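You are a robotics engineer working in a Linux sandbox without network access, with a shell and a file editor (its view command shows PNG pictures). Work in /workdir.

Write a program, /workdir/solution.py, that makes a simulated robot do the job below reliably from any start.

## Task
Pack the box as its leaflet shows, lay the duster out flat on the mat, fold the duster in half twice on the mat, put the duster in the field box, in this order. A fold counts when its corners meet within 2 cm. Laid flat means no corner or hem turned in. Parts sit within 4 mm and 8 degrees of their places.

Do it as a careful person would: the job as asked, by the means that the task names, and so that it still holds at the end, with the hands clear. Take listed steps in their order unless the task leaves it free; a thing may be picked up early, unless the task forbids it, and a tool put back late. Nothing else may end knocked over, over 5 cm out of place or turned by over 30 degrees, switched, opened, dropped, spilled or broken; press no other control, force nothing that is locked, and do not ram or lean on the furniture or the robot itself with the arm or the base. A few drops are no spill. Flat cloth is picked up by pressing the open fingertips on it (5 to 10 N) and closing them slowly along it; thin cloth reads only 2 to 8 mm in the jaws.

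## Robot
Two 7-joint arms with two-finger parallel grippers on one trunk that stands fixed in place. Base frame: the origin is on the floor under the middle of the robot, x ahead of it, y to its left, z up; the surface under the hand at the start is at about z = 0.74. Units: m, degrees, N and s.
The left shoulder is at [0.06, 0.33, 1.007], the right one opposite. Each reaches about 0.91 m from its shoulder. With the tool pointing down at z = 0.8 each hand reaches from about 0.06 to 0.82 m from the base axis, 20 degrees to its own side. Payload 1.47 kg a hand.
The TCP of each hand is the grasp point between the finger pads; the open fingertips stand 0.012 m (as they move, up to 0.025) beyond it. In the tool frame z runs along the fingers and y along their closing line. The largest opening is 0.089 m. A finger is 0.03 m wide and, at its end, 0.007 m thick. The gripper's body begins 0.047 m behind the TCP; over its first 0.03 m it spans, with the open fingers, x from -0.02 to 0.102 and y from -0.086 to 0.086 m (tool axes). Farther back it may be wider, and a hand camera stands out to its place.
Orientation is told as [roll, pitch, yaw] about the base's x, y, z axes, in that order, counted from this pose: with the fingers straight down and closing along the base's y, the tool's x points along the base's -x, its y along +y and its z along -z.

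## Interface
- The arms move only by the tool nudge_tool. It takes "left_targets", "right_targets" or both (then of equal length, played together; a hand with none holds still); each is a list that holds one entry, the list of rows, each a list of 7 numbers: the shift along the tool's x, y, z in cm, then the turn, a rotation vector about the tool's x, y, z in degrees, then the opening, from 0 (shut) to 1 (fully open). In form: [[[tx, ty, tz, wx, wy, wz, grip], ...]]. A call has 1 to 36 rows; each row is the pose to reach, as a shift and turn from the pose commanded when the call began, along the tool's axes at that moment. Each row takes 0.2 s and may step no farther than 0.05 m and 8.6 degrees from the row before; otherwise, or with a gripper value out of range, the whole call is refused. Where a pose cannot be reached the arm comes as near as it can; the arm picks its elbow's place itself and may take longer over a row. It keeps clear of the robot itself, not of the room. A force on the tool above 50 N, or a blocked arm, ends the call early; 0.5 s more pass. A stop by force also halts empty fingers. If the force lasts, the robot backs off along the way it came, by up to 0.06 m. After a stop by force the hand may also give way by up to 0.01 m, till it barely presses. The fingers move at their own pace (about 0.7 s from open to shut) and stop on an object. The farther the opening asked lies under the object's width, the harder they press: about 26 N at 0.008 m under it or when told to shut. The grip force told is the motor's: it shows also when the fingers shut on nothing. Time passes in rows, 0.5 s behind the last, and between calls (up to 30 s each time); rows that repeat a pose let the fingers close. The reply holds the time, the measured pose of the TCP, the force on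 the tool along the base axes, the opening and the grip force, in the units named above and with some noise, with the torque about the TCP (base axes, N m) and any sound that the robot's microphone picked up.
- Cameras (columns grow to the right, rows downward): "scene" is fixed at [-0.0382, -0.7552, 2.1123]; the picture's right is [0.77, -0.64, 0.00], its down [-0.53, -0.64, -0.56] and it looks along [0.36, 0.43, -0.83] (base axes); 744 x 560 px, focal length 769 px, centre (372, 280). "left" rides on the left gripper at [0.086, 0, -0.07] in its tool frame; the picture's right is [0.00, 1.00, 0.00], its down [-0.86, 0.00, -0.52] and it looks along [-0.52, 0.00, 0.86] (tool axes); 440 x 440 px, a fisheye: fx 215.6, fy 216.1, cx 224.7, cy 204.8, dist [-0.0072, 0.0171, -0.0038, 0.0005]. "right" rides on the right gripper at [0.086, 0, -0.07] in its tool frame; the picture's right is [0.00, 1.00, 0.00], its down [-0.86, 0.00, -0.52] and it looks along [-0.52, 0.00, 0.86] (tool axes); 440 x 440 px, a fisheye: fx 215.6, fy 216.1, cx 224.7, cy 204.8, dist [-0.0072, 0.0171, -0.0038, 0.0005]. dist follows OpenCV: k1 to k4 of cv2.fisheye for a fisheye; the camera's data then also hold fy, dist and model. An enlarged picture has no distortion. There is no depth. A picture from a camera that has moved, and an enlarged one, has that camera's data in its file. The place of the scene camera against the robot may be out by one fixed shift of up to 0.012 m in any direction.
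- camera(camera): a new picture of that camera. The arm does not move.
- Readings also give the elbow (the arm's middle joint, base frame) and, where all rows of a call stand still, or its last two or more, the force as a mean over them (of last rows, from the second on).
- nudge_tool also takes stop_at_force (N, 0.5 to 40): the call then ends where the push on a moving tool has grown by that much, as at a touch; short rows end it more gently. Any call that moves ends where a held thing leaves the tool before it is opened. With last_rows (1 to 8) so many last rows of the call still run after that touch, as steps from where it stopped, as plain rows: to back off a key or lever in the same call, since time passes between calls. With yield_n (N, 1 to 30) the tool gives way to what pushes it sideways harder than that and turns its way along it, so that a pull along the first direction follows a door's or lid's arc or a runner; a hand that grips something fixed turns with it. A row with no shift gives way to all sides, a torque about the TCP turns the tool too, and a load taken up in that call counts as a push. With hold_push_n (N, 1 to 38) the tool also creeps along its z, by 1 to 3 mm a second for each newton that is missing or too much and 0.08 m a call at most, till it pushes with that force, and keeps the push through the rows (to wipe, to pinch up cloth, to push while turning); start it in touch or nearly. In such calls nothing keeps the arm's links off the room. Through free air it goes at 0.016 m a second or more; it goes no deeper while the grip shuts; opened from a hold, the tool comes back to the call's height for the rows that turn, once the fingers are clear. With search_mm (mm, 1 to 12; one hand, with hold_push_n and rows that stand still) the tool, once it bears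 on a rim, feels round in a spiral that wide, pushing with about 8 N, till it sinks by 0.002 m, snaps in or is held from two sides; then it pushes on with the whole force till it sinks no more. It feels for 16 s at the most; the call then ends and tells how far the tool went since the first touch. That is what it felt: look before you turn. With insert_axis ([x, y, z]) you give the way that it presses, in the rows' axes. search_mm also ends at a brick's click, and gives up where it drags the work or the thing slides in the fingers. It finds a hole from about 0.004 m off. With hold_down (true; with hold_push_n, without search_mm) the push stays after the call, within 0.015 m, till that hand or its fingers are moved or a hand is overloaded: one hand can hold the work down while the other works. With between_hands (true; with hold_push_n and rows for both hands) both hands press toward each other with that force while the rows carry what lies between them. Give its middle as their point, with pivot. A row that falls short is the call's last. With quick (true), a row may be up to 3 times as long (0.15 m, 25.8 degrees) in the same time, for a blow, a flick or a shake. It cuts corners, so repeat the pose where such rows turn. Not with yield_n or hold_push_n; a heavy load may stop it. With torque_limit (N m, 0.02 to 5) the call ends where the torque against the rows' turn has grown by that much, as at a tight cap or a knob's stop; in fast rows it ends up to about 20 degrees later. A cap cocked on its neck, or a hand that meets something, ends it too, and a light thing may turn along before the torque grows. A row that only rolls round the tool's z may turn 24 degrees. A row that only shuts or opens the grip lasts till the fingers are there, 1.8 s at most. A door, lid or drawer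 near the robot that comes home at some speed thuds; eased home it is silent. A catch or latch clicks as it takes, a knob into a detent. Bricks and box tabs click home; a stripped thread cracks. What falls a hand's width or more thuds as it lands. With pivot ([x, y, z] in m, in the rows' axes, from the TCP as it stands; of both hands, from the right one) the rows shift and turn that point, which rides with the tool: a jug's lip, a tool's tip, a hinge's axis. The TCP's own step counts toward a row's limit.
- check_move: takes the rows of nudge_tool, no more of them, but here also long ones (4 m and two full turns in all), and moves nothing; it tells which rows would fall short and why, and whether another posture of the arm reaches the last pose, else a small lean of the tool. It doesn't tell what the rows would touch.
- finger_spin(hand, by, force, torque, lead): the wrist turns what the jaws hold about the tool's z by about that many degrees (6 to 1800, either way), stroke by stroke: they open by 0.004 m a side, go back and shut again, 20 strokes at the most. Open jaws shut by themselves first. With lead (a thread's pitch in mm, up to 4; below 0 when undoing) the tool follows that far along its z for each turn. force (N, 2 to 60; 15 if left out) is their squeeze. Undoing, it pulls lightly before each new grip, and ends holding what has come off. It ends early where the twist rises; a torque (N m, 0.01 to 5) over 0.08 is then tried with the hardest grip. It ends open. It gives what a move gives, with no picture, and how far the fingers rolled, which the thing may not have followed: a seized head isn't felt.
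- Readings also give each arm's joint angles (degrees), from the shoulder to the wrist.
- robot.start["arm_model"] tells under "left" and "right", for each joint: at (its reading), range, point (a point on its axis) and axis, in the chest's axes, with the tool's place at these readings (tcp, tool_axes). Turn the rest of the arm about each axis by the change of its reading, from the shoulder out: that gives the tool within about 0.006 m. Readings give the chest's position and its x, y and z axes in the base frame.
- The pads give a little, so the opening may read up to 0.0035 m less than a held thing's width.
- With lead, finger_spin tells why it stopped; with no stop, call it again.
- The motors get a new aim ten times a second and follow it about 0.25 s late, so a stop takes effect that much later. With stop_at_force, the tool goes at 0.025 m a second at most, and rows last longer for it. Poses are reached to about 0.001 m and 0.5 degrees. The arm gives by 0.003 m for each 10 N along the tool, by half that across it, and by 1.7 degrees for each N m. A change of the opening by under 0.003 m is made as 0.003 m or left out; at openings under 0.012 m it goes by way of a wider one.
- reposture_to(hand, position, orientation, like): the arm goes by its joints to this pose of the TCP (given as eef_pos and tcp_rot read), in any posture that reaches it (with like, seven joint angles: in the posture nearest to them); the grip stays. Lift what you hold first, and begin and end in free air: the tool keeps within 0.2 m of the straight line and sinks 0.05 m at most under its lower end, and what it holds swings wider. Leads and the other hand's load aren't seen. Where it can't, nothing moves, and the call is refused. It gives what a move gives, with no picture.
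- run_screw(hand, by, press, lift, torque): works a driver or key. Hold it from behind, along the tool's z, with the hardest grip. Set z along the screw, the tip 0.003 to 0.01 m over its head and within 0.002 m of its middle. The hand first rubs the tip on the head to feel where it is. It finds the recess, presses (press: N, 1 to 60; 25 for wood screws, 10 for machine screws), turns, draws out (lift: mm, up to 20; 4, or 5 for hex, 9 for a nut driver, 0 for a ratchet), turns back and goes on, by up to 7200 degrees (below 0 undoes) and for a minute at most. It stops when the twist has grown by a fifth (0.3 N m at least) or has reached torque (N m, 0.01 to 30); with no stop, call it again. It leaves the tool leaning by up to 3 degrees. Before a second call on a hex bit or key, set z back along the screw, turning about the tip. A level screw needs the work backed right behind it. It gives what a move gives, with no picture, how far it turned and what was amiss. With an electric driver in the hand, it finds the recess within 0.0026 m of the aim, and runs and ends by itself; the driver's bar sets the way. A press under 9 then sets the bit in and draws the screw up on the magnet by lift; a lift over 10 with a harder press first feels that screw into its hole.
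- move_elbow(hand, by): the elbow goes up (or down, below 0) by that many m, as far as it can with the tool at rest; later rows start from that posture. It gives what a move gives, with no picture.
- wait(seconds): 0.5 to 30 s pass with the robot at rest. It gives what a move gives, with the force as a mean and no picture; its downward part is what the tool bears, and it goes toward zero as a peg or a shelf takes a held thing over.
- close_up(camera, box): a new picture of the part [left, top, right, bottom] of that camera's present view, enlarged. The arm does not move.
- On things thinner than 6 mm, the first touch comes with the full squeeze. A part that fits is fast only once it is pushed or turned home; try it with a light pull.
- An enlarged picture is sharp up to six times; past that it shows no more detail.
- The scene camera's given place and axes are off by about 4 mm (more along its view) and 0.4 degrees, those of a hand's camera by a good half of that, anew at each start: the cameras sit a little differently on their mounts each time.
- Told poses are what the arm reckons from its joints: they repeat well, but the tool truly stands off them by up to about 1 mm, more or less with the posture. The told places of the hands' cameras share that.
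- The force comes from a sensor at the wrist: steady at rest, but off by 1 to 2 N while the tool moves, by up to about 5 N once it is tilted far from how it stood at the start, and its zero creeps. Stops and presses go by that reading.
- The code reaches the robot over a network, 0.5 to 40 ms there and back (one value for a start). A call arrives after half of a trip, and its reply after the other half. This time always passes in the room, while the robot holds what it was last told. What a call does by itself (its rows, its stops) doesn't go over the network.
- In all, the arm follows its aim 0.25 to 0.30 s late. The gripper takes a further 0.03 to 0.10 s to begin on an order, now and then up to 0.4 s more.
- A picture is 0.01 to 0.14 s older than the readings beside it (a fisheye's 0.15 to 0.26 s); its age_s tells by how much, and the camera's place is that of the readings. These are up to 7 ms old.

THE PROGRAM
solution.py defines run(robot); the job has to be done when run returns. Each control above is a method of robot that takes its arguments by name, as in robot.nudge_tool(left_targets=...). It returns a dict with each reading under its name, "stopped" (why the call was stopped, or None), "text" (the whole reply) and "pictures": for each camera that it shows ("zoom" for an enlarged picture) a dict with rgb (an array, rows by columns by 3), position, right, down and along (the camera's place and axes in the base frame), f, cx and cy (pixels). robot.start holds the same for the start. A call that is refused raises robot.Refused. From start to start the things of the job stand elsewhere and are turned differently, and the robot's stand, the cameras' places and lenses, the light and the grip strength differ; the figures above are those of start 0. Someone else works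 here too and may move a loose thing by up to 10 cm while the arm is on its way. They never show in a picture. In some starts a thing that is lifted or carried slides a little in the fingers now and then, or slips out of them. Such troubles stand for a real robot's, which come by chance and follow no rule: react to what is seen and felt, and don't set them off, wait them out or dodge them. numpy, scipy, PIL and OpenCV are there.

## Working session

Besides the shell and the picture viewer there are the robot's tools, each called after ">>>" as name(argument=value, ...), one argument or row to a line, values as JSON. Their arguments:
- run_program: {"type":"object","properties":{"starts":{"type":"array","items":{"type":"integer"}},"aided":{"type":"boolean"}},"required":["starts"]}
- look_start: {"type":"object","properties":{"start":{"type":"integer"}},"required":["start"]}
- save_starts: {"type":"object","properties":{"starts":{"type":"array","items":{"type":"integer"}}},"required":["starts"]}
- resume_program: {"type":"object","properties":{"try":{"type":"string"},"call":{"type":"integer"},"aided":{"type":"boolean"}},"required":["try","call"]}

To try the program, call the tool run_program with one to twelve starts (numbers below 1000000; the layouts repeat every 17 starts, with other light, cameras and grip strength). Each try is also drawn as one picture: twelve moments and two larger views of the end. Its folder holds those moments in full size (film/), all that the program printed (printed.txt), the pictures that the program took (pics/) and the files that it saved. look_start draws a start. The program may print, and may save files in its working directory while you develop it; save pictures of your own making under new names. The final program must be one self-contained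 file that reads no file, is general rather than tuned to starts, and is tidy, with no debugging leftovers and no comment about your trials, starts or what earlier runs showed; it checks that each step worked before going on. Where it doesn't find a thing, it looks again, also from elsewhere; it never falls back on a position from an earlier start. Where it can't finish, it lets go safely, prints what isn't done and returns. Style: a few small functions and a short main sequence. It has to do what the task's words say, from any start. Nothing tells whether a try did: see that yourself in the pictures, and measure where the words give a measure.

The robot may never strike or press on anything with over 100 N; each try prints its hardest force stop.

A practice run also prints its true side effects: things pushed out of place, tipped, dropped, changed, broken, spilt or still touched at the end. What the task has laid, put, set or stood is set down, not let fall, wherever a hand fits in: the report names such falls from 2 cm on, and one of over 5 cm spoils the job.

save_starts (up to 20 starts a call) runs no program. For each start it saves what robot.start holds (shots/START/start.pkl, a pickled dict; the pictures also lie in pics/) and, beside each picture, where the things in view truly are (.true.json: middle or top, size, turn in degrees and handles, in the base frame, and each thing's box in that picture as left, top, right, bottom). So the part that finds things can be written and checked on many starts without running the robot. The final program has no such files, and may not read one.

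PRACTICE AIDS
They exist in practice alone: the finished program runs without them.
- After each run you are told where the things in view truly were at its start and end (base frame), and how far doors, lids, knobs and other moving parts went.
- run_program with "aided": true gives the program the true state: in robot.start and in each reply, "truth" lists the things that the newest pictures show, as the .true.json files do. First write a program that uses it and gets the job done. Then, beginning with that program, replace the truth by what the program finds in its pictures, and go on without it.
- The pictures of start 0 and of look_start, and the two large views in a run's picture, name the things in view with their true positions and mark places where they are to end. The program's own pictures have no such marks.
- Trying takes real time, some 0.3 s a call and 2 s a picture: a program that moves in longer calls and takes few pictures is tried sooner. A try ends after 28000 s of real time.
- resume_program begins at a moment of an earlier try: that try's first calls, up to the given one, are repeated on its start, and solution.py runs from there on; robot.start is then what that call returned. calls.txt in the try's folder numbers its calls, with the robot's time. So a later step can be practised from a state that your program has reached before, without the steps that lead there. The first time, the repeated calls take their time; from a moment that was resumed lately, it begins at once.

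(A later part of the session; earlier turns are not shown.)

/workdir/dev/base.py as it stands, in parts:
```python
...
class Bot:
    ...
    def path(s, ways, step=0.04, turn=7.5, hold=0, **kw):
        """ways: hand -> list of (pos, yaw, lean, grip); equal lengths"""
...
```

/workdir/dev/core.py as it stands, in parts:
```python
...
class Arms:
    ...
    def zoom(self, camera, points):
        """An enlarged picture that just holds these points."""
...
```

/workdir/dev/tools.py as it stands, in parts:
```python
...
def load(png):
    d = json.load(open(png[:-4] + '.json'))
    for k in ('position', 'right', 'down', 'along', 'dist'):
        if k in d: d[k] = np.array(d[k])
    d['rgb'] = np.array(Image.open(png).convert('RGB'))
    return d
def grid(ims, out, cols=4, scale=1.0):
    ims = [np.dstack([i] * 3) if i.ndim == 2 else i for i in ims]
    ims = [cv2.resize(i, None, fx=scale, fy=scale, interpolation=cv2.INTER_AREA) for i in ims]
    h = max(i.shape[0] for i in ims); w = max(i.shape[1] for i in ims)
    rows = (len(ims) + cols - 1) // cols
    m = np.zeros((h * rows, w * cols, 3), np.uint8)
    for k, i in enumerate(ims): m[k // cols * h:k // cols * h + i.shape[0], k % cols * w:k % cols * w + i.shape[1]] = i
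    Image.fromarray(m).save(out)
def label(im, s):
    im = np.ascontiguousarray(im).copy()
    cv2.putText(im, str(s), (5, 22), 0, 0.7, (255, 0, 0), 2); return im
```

```bash
cd /workdir; cat dev/e4.py; cat dev/fake.py; cat dev/lg.sh dev/sheet.py dev/mont.py; ls runs
```

```text
UP = np.array([0, 0, 1, 0, 0, 0, 0.0])
def lens_(arms):
    C = np.array(_find(arms.robot.close_up(camera='scene', box=[0, 0, 744, 560]), 'duster')[0]['own_corners'])
    return np.array([C[0, 0], C[1, 0], C[3, 0], C[2, 0]])
def run(robot):
    resumed(robot)
    arms = Arms(robot)
    arms.move({'left': [pose([0.5, 0.125, 0.87], 270, grip=0.45)]}, quick=True)
    C = lens_(arms)
    for x, force, g, inset, n in ((0.495, 3, 0.6, 0.0, 12), (0.405, 6, 0.6, 0.0, 12), (0.58, 6, 0.6, -0.008, 12)):
        note('test', x, force, g, inset)
        q = pose([x, 0.125 - inset, 0.768], 270, grip=g)
        arms.move({'left': [q + 0.025 * UP]}); arms.move({'left': [q]})
        arms.send({'left': [q] * 8}, hold_push_n=force)
        for a, b in ((g, g / 2), (g / 2, 0)):
            q = arms.now('left')
            arms.send({'left': [np.r_[q[0], q[1] + 0.0006 * (i % 2), q[2:6], v] for i, v in enumerate(np.linspace(a, b, n // 2 + 1)[1:])]}, hold_push_n=force)
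            D = lens_(arms); note('  take top', ((C - D)[:2] * [1, -1] * 1000).round(), 'low', ((C - D)[2:] * [1, -1] * 1000).round())
        arms.move({'left': [arms.but('left', arms.pos('left') + [0, 0, 0.025])]})
        jaws(arms, 'left', 'up', 0.05)
        arms.move({'left': [arms.but('left', q[:3] + [0, 0, 0.003])]})
        arms.move({'left': [arms.but('left', grip=0.2), arms.but('left', arms.pos('left') + [0, 0, 0.04], grip=0.2)]})
        C = lens_(arms)
"""Kinematic stand-in: catches syntax/logic errors and step limits before a slow run."""
import sys, pickle, json, os, numpy as np
from scipy.spatial.transform import Rotation as Rot
R0=np.diag([-1.,1,-1])
class Refused(Exception): pass
class Fake:
    Refused=Refused
    def __init__(s, n=15):
        s.start=pickle.load(open(f'/workdir/shots/{n}/start.pkl','rb'))
        s.start['truth']=json.load(open(f'/workdir/shots/{n}/pics/000_scene.true.json'))['things']
        s.st=dict(s.start); s.t=0; s.calls=0
    def nudge_tool(s, left_targets=None, right_targets=None, **kw):
        st=dict(s.st); k=3 if kw.get('quick') else 1; n=0
        assert not (left_targets and right_targets) or len(left_targets[0])==len(right_targets[0])
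        for h,t in (('left',left_targets),('right',right_targets)):
            if t is None: continue
            rows=np.array(t[0]); assert 1<=len(rows)<=36, len(rows); n=len(rows)
            p0=np.array(st[h+'_eef_pos']); A=Rot.from_euler('xyz',st[h+'_tcp_rot'],degrees=True).as_matrix()@R0
            pp,RR=p0,A; q=list(st[h+'_joint angles']); sg=1 if h=='left' else -1
            sh=np.array([0.06,0.33*sg,1.007])
            for r in rows:
                p=p0+A@r[:3]/100; R=A@Rot.from_rotvec(r[3:6],degrees=True).as_matrix()
                rv=Rot.from_matrix(RR.T@R).as_rotvec(degrees=True)
                assert np.linalg.norm(p-pp)<=0.05*k and np.linalg.norm(rv)<=8.6*k, (np.linalg.norm(p-pp),rv)
                az=lambda p: np.degrees(np.arctan2(p[1]-sh[1],p[0]-sh[0]))
                q[6]+=sg*(-rv[2]-(az(p)-az(pp)))
                z=R[:,2]; w=p-0.247*z-sh; span=np.hypot(w@z,np.linalg.norm(w-(w@z)*z)-0.076)
                if span>0.642: print('REACH',h,p.round(3),round(span,3))
                if abs(q[6])>176: print('Q7',h,p.round(3),round(q[6]))
                assert 0<=r[6]<=1
                pp,RR=p,R
            st[h+'_eef_pos']=pp.round(4).tolist(); st[h+'_tcp_rot']=Rot.from_matrix(RR@R0).as_euler('xyz',degrees=True).round(1).tolist()
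            st[h+'_gripper_width']=max(0.003,rows[-1,6]*0.0887); st[h+'_joint angles']=q
        s.t+=0.2*n+0.5; st['time_s']=round(s.t,1); s.st=st; s.calls+=1
        return st
    def render(s, cam, **kw):
        sys.path.insert(0,'/workdir/dev')
        st=dict(s.st); A=Rot.from_euler('xyz',st[cam+'_tcp_rot'],degrees=True).as_matrix()@R0 if cam!='scene' else None
        pic=dict(position=np.array([0.47,0.05,1.5]),right=np.array([0,-1.,0]),down=np.array([-1.,0,0]),along=np.array([0,0,-1.]),f=500,cx=220,cy=220)
        import cv2
        im=np.full((440,440,3),100,np.uint8); cv2.fillPoly(im,[np.array([[90,120],[350,120],[350,320],[90,320]])],(160,130,40)); pic['rgb']=im
        return {'truth':[dict(name='duster',own_corners=[[.67,-.01,.74],[.67,-.01,.74],[.27,-.01,.74],[.27,-.01,.74]],lies_open=1,top_z=.75)],'pictures':{cam:pic,'zoom':pic},'text':'','stopped':None}
    def camera(s,camera): return s.render(camera)
    def close_up(s,camera,box): return s.render(camera)
    def wait(s,seconds): return s.st
if __name__=='__main__':
    os.makedirs('/workdir/tmp/fake',exist_ok=True); os.chdir('/workdir/tmp/fake')
    g={}; exec(compile(open('/workdir/solution.py').read(),'solution.py','exec'),g)
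    f=Fake(int(sys.argv[1]) if len(sys.argv)>1 else 15); g['run'](f); print('sim',f.t,'calls',f.calls)
sed -E 's/ gf [0-9.]+//g; s/\[([0-9]+)s sim/[\1/; s/, /,/g; s/ rows//' "$1" | uniq | cut -c1-${2:-220}
import sys,glob,re
sys.path.insert(0,'/workdir/dev')
from tools import *
# usage: sheet.py out run starts(comma) pattern(regex) scale cols
out,run,starts,pat,scale=sys.argv[1:6]
rows=[]
for s in starts.split(','):
    fs=[f for f in sorted(glob.glob(f'/workdir/runs/{run}_start{s}/dbg*.png')) if re.search(pat,f.split('/')[-1])]
    rows.append([label(np.array(Image.open(f).convert('RGB')),f"{s} {f.split('/')[-1][3:-4]}") for f in fs])
if len(sys.argv)>6:
    ims=[i for r in rows for i in r]; cols=int(sys.argv[6])
else:
    cols=max(len(r) for r in rows); ims=[i for r in rows for i in r+[np.zeros((8,8,3),np.uint8)]*(cols-len(r))]
grid(ims,out,cols,float(scale))
import sys
from PIL import Image
def mont(files, out, cols=3, scale=1.0):
    ims=[Image.open(f).convert('RGB') for f in files]
    ims=[i.resize((int(i.width*scale),int(i.height*scale)),Image.LANCZOS) for i in ims]
    w=max(i.width for i in ims);h=max(i.height for i in ims)
    rows=(len(ims)+cols-1)//cols
    m=Image.new('RGB',(w*cols,h*rows))
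    for k,i in enumerate(ims): m.paste(i,((k%cols)*w,(k//cols)*h))
    m.save(out)
if __name__=='__main__':
    mont(sys.argv[4:],sys.argv[1],int(sys.argv[2]),float(sys.argv[3]))
002_start15
003_start15
004_start1
004_start15
004_start7
004_start9
005_start0
005_start1
005_start11
005_start13
005_start14
005_start15
005_start16
005_start3
005_start4
005_start6
005_start7
005_start9
006_start0
006_start1
006_start10
006_start15
006_start16
006_start2
006_start3
006_start4
006_start6
006_start7
006_start8
006_start9
007_start0
007_start1
007_start15
007_start3
007_start4
007_start6
007_start7
007_start9
008_start4
009_start4
010_start4
011_start4
012_start4
013_start4
014_start4
015_start4
016_start4
017_start4
```

View /workdir/start0/pics/000_scene.png

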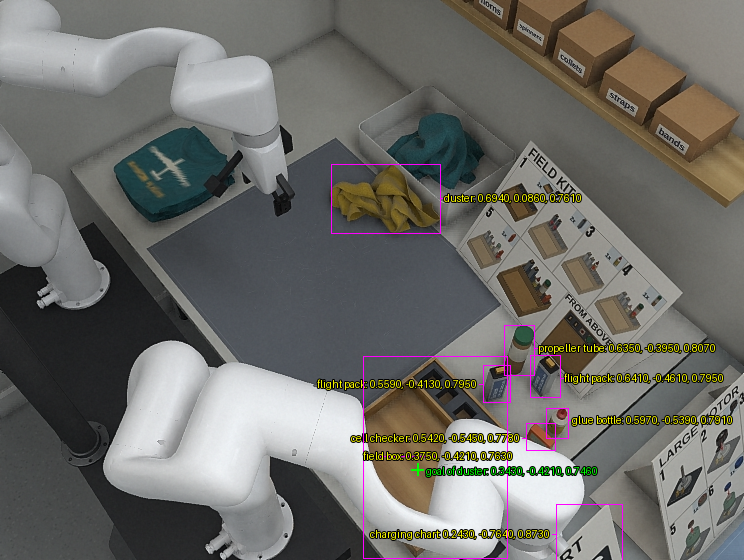

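```bash
cd /workdir; cat dev/tools.py; cat tmp/t1.py; python3 dev/sheet.py tmp/s007.png 007 0,1,3,4,6,7,9,15 'heap|W|pass' 0.33 8; python3 - <<'E'
import json
d=json.load(open('/workdir/shots/0/pics/000_scene.true.json'))
for t in d['things']: print({k:v for k,v in t.items() if k!='box'})
print([k for k in d])
E
```

```text
import json, glob, os, pickle
import numpy as np, cv2
from PIL import Image
def load(png):
    d = json.load(open(png[:-4] + '.json'))
    for k in ('position', 'right', 'down', 'along', 'dist'):
        if k in d: d[k] = np.array(d[k])
    d['rgb'] = np.array(Image.open(png).convert('RGB'))
    return d
def grid(ims, out, cols=4, scale=1.0):
    ims = [np.dstack([i] * 3) if i.ndim == 2 else i for i in ims]
    ims = [cv2.resize(i, None, fx=scale, fy=scale, interpolation=cv2.INTER_AREA) for i in ims]
    h = max(i.shape[0] for i in ims); w = max(i.shape[1] for i in ims)
    rows = (len(ims) + cols - 1) // cols
    m = np.zeros((h * rows, w * cols, 3), np.uint8)
    for k, i in enumerate(ims): m[k // cols * h:k // cols * h + i.shape[0], k % cols * w:k % cols * w + i.shape[1]] = i
    Image.fromarray(m).save(out)
def label(im, s):
    im = np.ascontiguousarray(im).copy()
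    cv2.putText(im, str(s), (5, 22), 0, 0.7, (255, 0, 0), 2); return im
import sys; sys.path.insert(0,'/workdir/dev')
from tools import *
import re
exec(open('/workdir/dev/core.py').read()); exec(open('/workdir/dev/see.py').read())
np.set_printoptions(precision=4,suppress=True,linewidth=200)
plan=Plan([0.5,0.04],(0.33,0.32))
for s in (1,3,4,6,7,15):
    fs=sorted(glob.glob(f'/workdir/runs/007_start{s}/pics/*zoom.png'))
    tr=[eval(re.search(r'TRUTH (\[\[.*\]\])',l).group(1)) for l in open(f'/workdir/runs/007_start{s}/log.txt') if 'TRUTH' in l]
    for k in (-2,-1):
        o=Outline(load(fs[k]),plan); r=o.fit(DUSTER); f=o.fit(DUSTER,True); T=np.array(tr[k])
        print(s,k,round(o.area,4),'free',f.size,round(f.angle,1),'c err',(f.centre-T[:,:2].mean(0))*1000,'gaps',(o.corner_gaps(r)*1000).round(),'true',np.array([min(dist(c,t[:2]) for t in T)*1000 for c in r.corners()]).round(),'dev',(np.array([r.outside(o.rim).min(),r.outside(o.rim).max()])*1000).round())
{'name': 'flight pack', 'centre': [0.559, -0.413, 0.795], 'size': [0.024, 0.034, 0.111], 'yaw': 65.0, 'tilt': 0, 'foot_top_z': [0.74, 0.851]}
{'name': 'flight pack', 'centre': [0.641, -0.461, 0.795], 'size': [0.024, 0.034, 0.111], 'yaw': 174.0, 'tilt': 0, 'foot_top_z': [0.74, 0.851]}
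{'name': 'glue bottle', 'centre': [0.597, -0.539, 0.791], 'size': [0.03, 0.03, 0.102], 'yaw': -156.0, 'tilt': 0, 'foot_top_z': [0.74, 0.842]}
{'name': 'propeller tube', 'centre': [0.635, -0.395, 0.807], 'size': [0.036, 0.036, 0.135], 'yaw': -169.0, 'tilt': 0, 'foot_top_z': [0.74, 0.875]}
{'name': 'cell checker', 'centre': [0.542, -0.545, 0.778], 'size': [0.016, 0.048, 0.076], 'yaw': 3.0, 'tilt': 0, 'foot_top_z': [0.74, 0.816]}
{'name': 'duster', 'centre': [0.694, 0.086, 0.761], 'corners': [[0.756, -0.043, 0.77], [0.741, 0.162, 0.745], [0.618, 0.177, 0.764], [0.661, 0.01, 0.749]], 'top_z': 0.81, 'own_corners': [[0.65, 0.173, 0.741], [0.605, 0.092, 0.754], [0.756, -0.012, 0.8], [0.741, 0.162, 0.745]], 'lies_open': 0.17}
{'name': 'mat', 'top': [0.482, 0.024, 0.74], 'size': [0.6, 0.53], 'yaw': -90.0}
{'name': 'field box', 'top': [0.343, -0.421, 0.746], 'size': [0.242, 0.195], 'yaw': -90.0}
{'name': 'charging chart', 'centre': [0.243, -0.764, 0.873], 'size': [0.42, 0.193, 0.265], 'yaw': 0.0, 'tilt': 0, 'foot_top_z': [0.74, 1.005]}
{'name': 'field box', 'centre': [0.375, -0.421, 0.763], 'size': [0.256, 0.272, 0.046], 'yaw': -90.0, 'tilt': 0, 'foot_top_z': [0.74, 0.786]}
['time_s', 'things']
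```

View /workdir/tmp/s007.png

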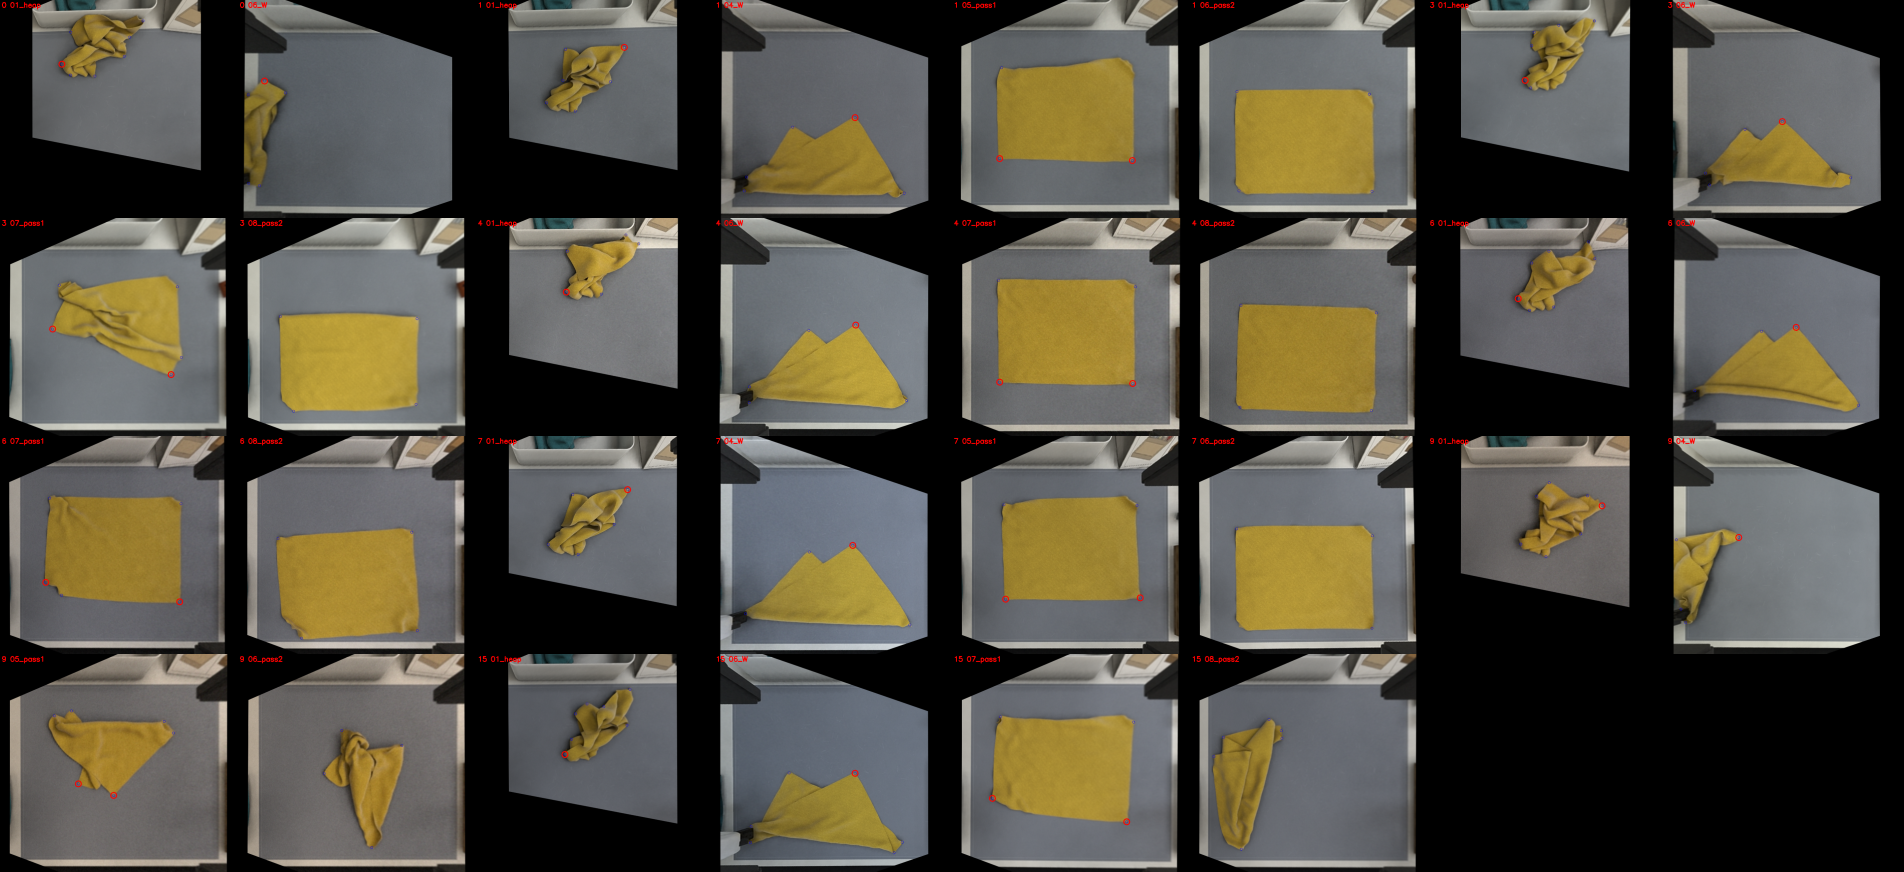

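```bash
cd /workdir; for r in 008 009 010 011 012 013 014 015 016; do echo $r $(ls runs/${r}_start4 | grep dbg | tr '\n' ' '); done; ls runs/013_start4
```

```text
008 dbg01_downl.png dbg02_downr.png dbg03_shutl.png dbg04_shutr.png dbg05_shutl.png dbg06_shutr.png dbg07_upl.png dbg08_upr.png dbg09_openl.png dbg10_openr.png dbg11_offl.png dbg12_offr.png
009 dbg01_shutl.png dbg02_shutr.png dbg03_upl.png dbg04_upr.png dbg05_overl.png dbg06_overr.png dbg07_openl.png dbg08_openr.png dbg09_offl.png dbg10_offr.png dbg11_topl.png dbg12_topr.png
010 dbg01_shutl.png dbg02_shutr.png dbg03_upl.png dbg04_upr.png dbg05_laidl.png dbg06_laidr.png dbg07_fold1.png dbg08_shutl.png dbg09_shutr.png dbg10_upl.png dbg11_upr.png dbg12_fold2.png
011 dbg01_upl.png dbg02_upr.png dbg03_offl.png dbg04_upl.png dbg05_upr.png dbg06_offl.png dbg07_upl.png dbg08_upr.png dbg09_offl.png dbg10_upl.png dbg11_upr.png dbg12_offl.png
012 dbg01_farl.png dbg02_farr.png dbg03_farl.png dbg04_farr.png dbg05_shutl.png dbg06_shutr.png dbg07_laidl.png dbg08_laidr.png dbg09_offl.png dbg10_offr.png dbg11_all.png
013 dbg01_shutl.png dbg02_shutr.png dbg03_upl.png dbg04_upr.png dbg05_fold2.png
014 dbg01_shutr.png dbg02_upr.png dbg03_hang.png
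015 dbg01_shutr.png dbg02_upr.png dbg03_boxr.png dbg04_lowr.png dbg05_end.png
016 dbg01_upl.png dbg02_upr.png dbg03_fold1.png dbg04_upl.png dbg05_upr.png dbg06_fold2.png
calls.txt
dbg01_shutl.png
dbg02_shutr.png
dbg03_upl.png
dbg04_upr.png
dbg05_fold2.png
film
film.png
log.txt
pics
printed.txt
solution.py
```

```bash
cd /workdir; python3 - <<'E'
import sys; sys.path.insert(0,'dev')
from tools import *
fs=['010_start4/dbg05_laidl.png','010_start4/dbg07_fold1.png','013_start4/dbg05_fold2.png','015_start4/dbg05_end.png','016_start4/dbg03_fold1.png','016_start4/dbg06_fold2.png']
ims=[label(cv2.resize(np.array(Image.open('runs/'+f).convert('RGB')),(480,440)),f[:3]+f[17:-4]) for f in fs]
grid(ims,'tmp/m.png',3)
E
sed -n '/^UP/,$p' runs/016_start4/solution.py | head -90
```

```text
UP = np.array([0, 0, 1, 0, 0, 0, 0.0])
def pinch(arms, low, force=10, n=8):
    arms.move({h: [q + 0.1 * UP] for h, q in low.items()}, quick=True)
    arms.move({h: [q + 0.02 * UP, q] for h, q in low.items()})
    arms.send({h: [q] * 5 + [np.r_[q[:2], q[2] + 0.0002 * (i % 2), q[3:6], g] for i, g in enumerate(np.linspace(q[6], 0, n + 1)[1:])] for h, q in low.items()}, hold_push_n=force)
def top(arms, d, c, half, name):
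    arms.move({'left': [pose([c[0], c[1] + 0.02, 1.0], 270, grip=1)], 'right': [d.parked('right')]}, quick=True)
    show(name, arms.zoom('left', box_points(c, half, TABLE))['rgb'])
    return np.array(_find(arms.robot.camera(camera='left'), 'duster')[0]['own_corners'])[:, :2]
def carry(arms, start, legs, step=0.03):
    """legs: (centre x, y, height of the tips, turn, lean)"""
    c = np.mean([q[:2] for q in start.values()], 0)
    ways = {}
    for h, q in start.items():
        r = dist(q[:2], c); b = bearing(q[:2] - c)
        ways[h] = [pose([*(np.array([x, y]) + r * unit(b + t) - np.array(lean) / 57.3 * TIP), TABLE + z + TIP * np.cos(np.radians(np.hypot(*lean)))], q[3] + t, lean) for x, y, z, t, lean in legs]
    arms.move(ways, step=step)
def run(robot):
    resumed(robot)
    arms = Arms(robot)
    d = Duster(arms, [0.482, 0.024]); d.mid = 0.04
    a, b = np.array([0.4965, 0.2385]), np.array([0.4903, -0.1645])
    u = bearing(a - b); N = (0, 0)
    pinch(arms, {'left': pose([*(a - 0.006 * unit(u)), 0.768], u + 180, grip=0.55), 'right': pose([*(b + 0.006 * unit(u)), 0.768], u + 180, grip=0.55)})
    q = {h: arms.now(h) for h in HANDS}; t = -u
    carry(arms, q, [(0.49, 0.04, 0.08, 0, N), (0.49, 0.04, 0.16, 0, N)] + [(0.455, 0.04 - 0.04 * k, 0.16, t * k, N) for k in np.arange(1, 7) / 6])
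    for h in HANDS: jaws(arms, h, 'up', 0.06)
    carry(arms, q, [(0.455, 0.01, 0.135, t, N), (0.455, 0.05, 0.11, t, N), (0.455, 0.14, 0.03, t, (0, -25)), (0.455, 0.165, 0.008, t, (0, -35))], 0.025)
    arms.move({h: [arms.but(h, grip=0.2), arms.but(h, arms.pos(h) - 0.05 * arms.axes(h)[:, 2], grip=0.2)] for h in HANDS})
    C = top(arms, d, [0.455, 0.09], (0.22, 0.1), 'fold1')
    o = d.look('left', [0.455, 0.09], (0.22, 0.1))
    hem = C.mean(0); X = hem[0] - 0.002
    edge = o.rim[abs(o.rim[:, 0] - X) < 0.02][:, 1].max()
    note('hem', hem, 'edge', edge)
    sk = bearing((C[0] + C[1] - C[2] - C[3]))
    a = hem + [-0.002, 0]; b = a + (edge - hem[1]) * unit(sk + 90)
    pinch(arms, {'left': pose([*(b - [0, 0.004]), 0.768], 270 + sk, grip=0.55), 'right': pose([*(a + [0, 0.002]), 0.768], 90 + sk, grip=0.55)})
    q = {h: arms.now(h) for h in HANDS}; y = (a[1] + b[1]) / 2
    carry(arms, q, [(X, y, 0.1, 0, N), (X + 0.03, y, 0.21, 0, N), (0.58, y, 0.21, 0, N)])
    for h in HANDS: jaws(arms, h, 'up', 0.06)
    carry(arms, q, [(0.57, y, 0.185, 0, N), (0.52, y, 0.16, 0, N), (0.37, y, 0.035, 0, (25, 0)), (0.34, y, 0.01, 0, (35, 0))], 0.025)
    arms.move({h: [arms.but(h, grip=0.2), arms.but(h, arms.pos(h) - 0.05 * arms.axes(h)[:, 2], grip=0.2)] for h in HANDS})
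    top(arms, d, [0.43, y], (0.13, 0.11), 'fold2')


_run = run
def run(robot):
    try:
        _run(robot)
    except Exception:
        import traceback
        note(traceback.format_exc())
        print('EXC', traceback.format_exc().strip().split('\n')[-1][:100])
```

View /workdir/tmp/m.png

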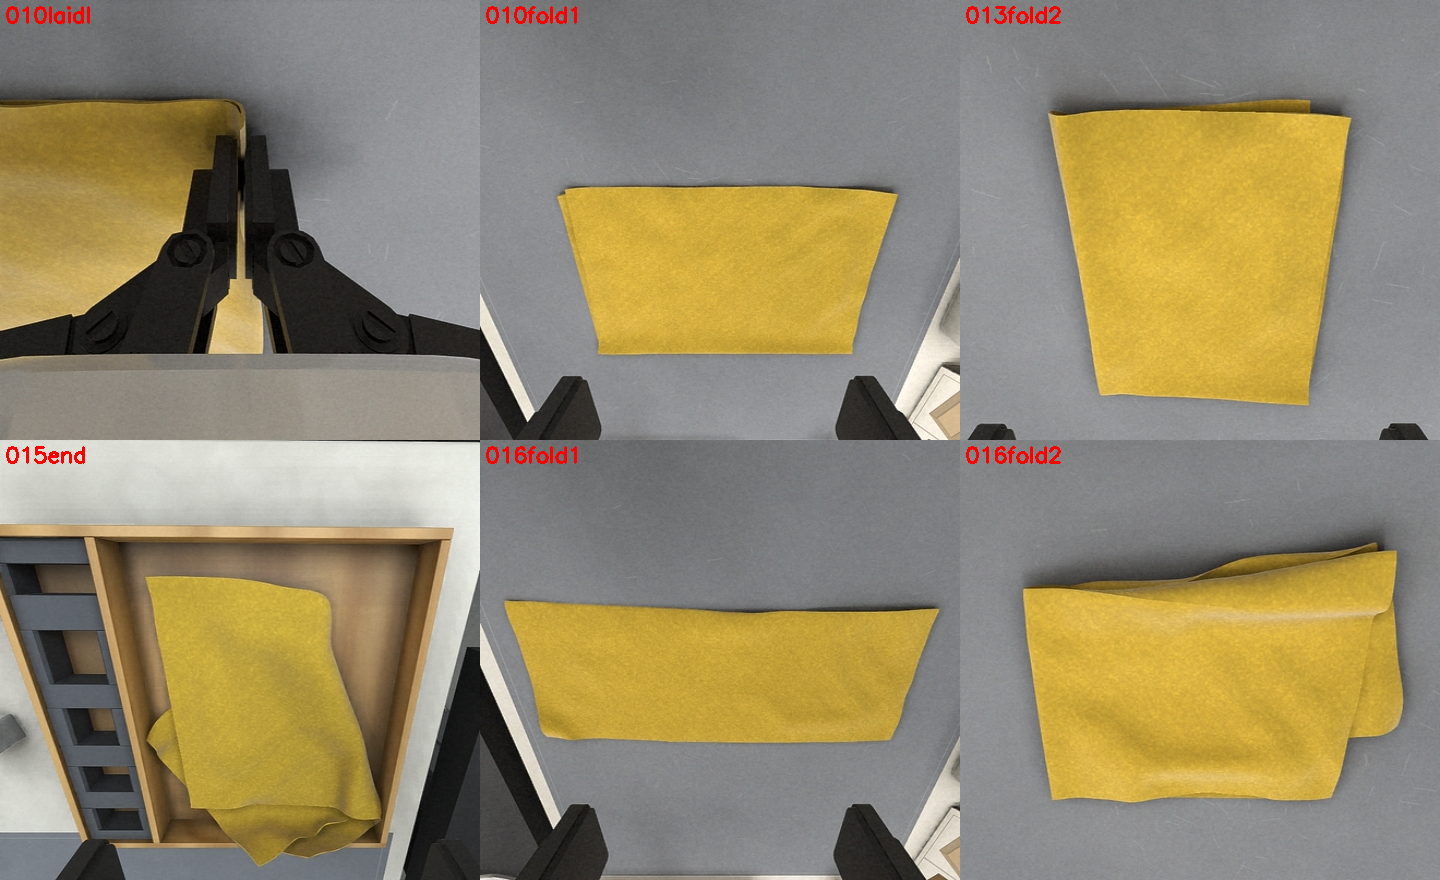

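```bash
cd /workdir; sed -i 's/^DUSTER = .*/DUSTER = np.array([0.408, 0.309])/' dev/see.py; sed -i 's/plan=Plan(\[0.5,0.04\],(0.33,0.32))/plan=Plan([0.5,0.04],(0.33,0.32),0.744)/' tmp/t1.py; python3 tmp/t1.py; python3 - <<'E'
import sys; sys.path.insert(0,'/workdir/dev')
from tools import *
fs=sorted(glob.glob(f'/workdir/runs/007_start4/pics/*zoom.png'))
p=load(fs[-1]); print(p['rgb'].shape,p['f'])
Image.fromarray(p['rgb']).save('/workdir/tmp/m.png')
E
grep TRUTH runs/007_start4/log.txt | tail -2
```

```text
1 -2 0.1165 free [0.4064 0.2788] 89.6 c err [7.6699 2.4807] gaps [ 9.  5. 21. 37.] true [10.  8. 21. 66.] dev [-41.   2.]
1 -1 0.1275 free [0.4116 0.3094] 90.2 c err [ 4.3176 -0.8061] gaps [11.  6. 15.  4.] true [ 8.  4. 16.  4.] dev [-11.   5.]
3 -2 0.0758 free [0.3517 0.2591] 93.4 c err [-16.4931 -26.7064] gaps [174.  38.  17.  58.] true [180.  39.  33.  52.] dev [-152.    7.]
3 -1 0.1156 free [0.4078 0.2858] 90.6 c err [0.1408 0.0269] gaps [24. 16. 35. 24.] true [36. 28. 61. 36.] dev [-32.   5.]
4 -2 0.1274 free [0.4075 0.3117] 89.7 c err [ 1.9193 -0.7258] gaps [ 7.  4. 13.  0.] true [ 5.  3. 11.  1.] dev [-10.   3.]
4 -1 0.1292 free [0.4115 0.3131] 88.2 c err [-2.3804  2.4277] gaps [9. 7. 8. 3.] true [11.  3.  3.  4.] dev [-7.  6.]
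6 -2 0.1214 free [0.4004 0.3081] 88.7 c err [-11.4394   6.4016] gaps [49.  2. 11. 12.] true [66.  2. 15. 13.] dev [-38.   5.]
6 -1 0.1243 free [0.409  0.3086] 94.2 c err [-8.6435  8.1059] gaps [48.  7. 11.  6.] true [56. 10.  6.  4.] dev [-36.   3.]
7 -2 0.1209 free [0.4011 0.3031] 91.2 c err [ 7.4287 -0.4938] gaps [10.  4. 23. 21.] true [ 7.  7. 25. 29.] dev [-24.   5.]
7 -1 0.1253 free [0.407  0.3076] 90.6 c err [ 4.4148 -4.6705] gaps [14.  3. 21.  7.] true [10.  5. 30.  2.] dev [-15.   3.]
15 -2 0.1184 free [0.4075 0.2897] 86.5 c err [-10.8332   2.2602] gaps [40.  1.  8. 23.] true [57.  2. 11. 42.] dev [-30.   7.]
15 -1 0.0467 free [0.3586 0.1455] 165.3 c err [-43.2981  38.1218] gaps [ 11.  25. 186. 217.] true [ 31.  22. 216. 284.] dev [-154.   17.]
(440, 440, 3) 285.1
  picture TRUTH [[0.653, 0.243, 0.744], [0.344, 0.239, 0.741], [0.338, -0.164, 0.741], [0.641, -0.159, 0.741]] open 0.98 top 0.752
  picture TRUTH [[0.579, 0.229, 0.743], [0.274, 0.233, 0.741], [0.258, -0.166, 0.741], [0.562, -0.174, 0.741]] open 0.99 top 0.749
```

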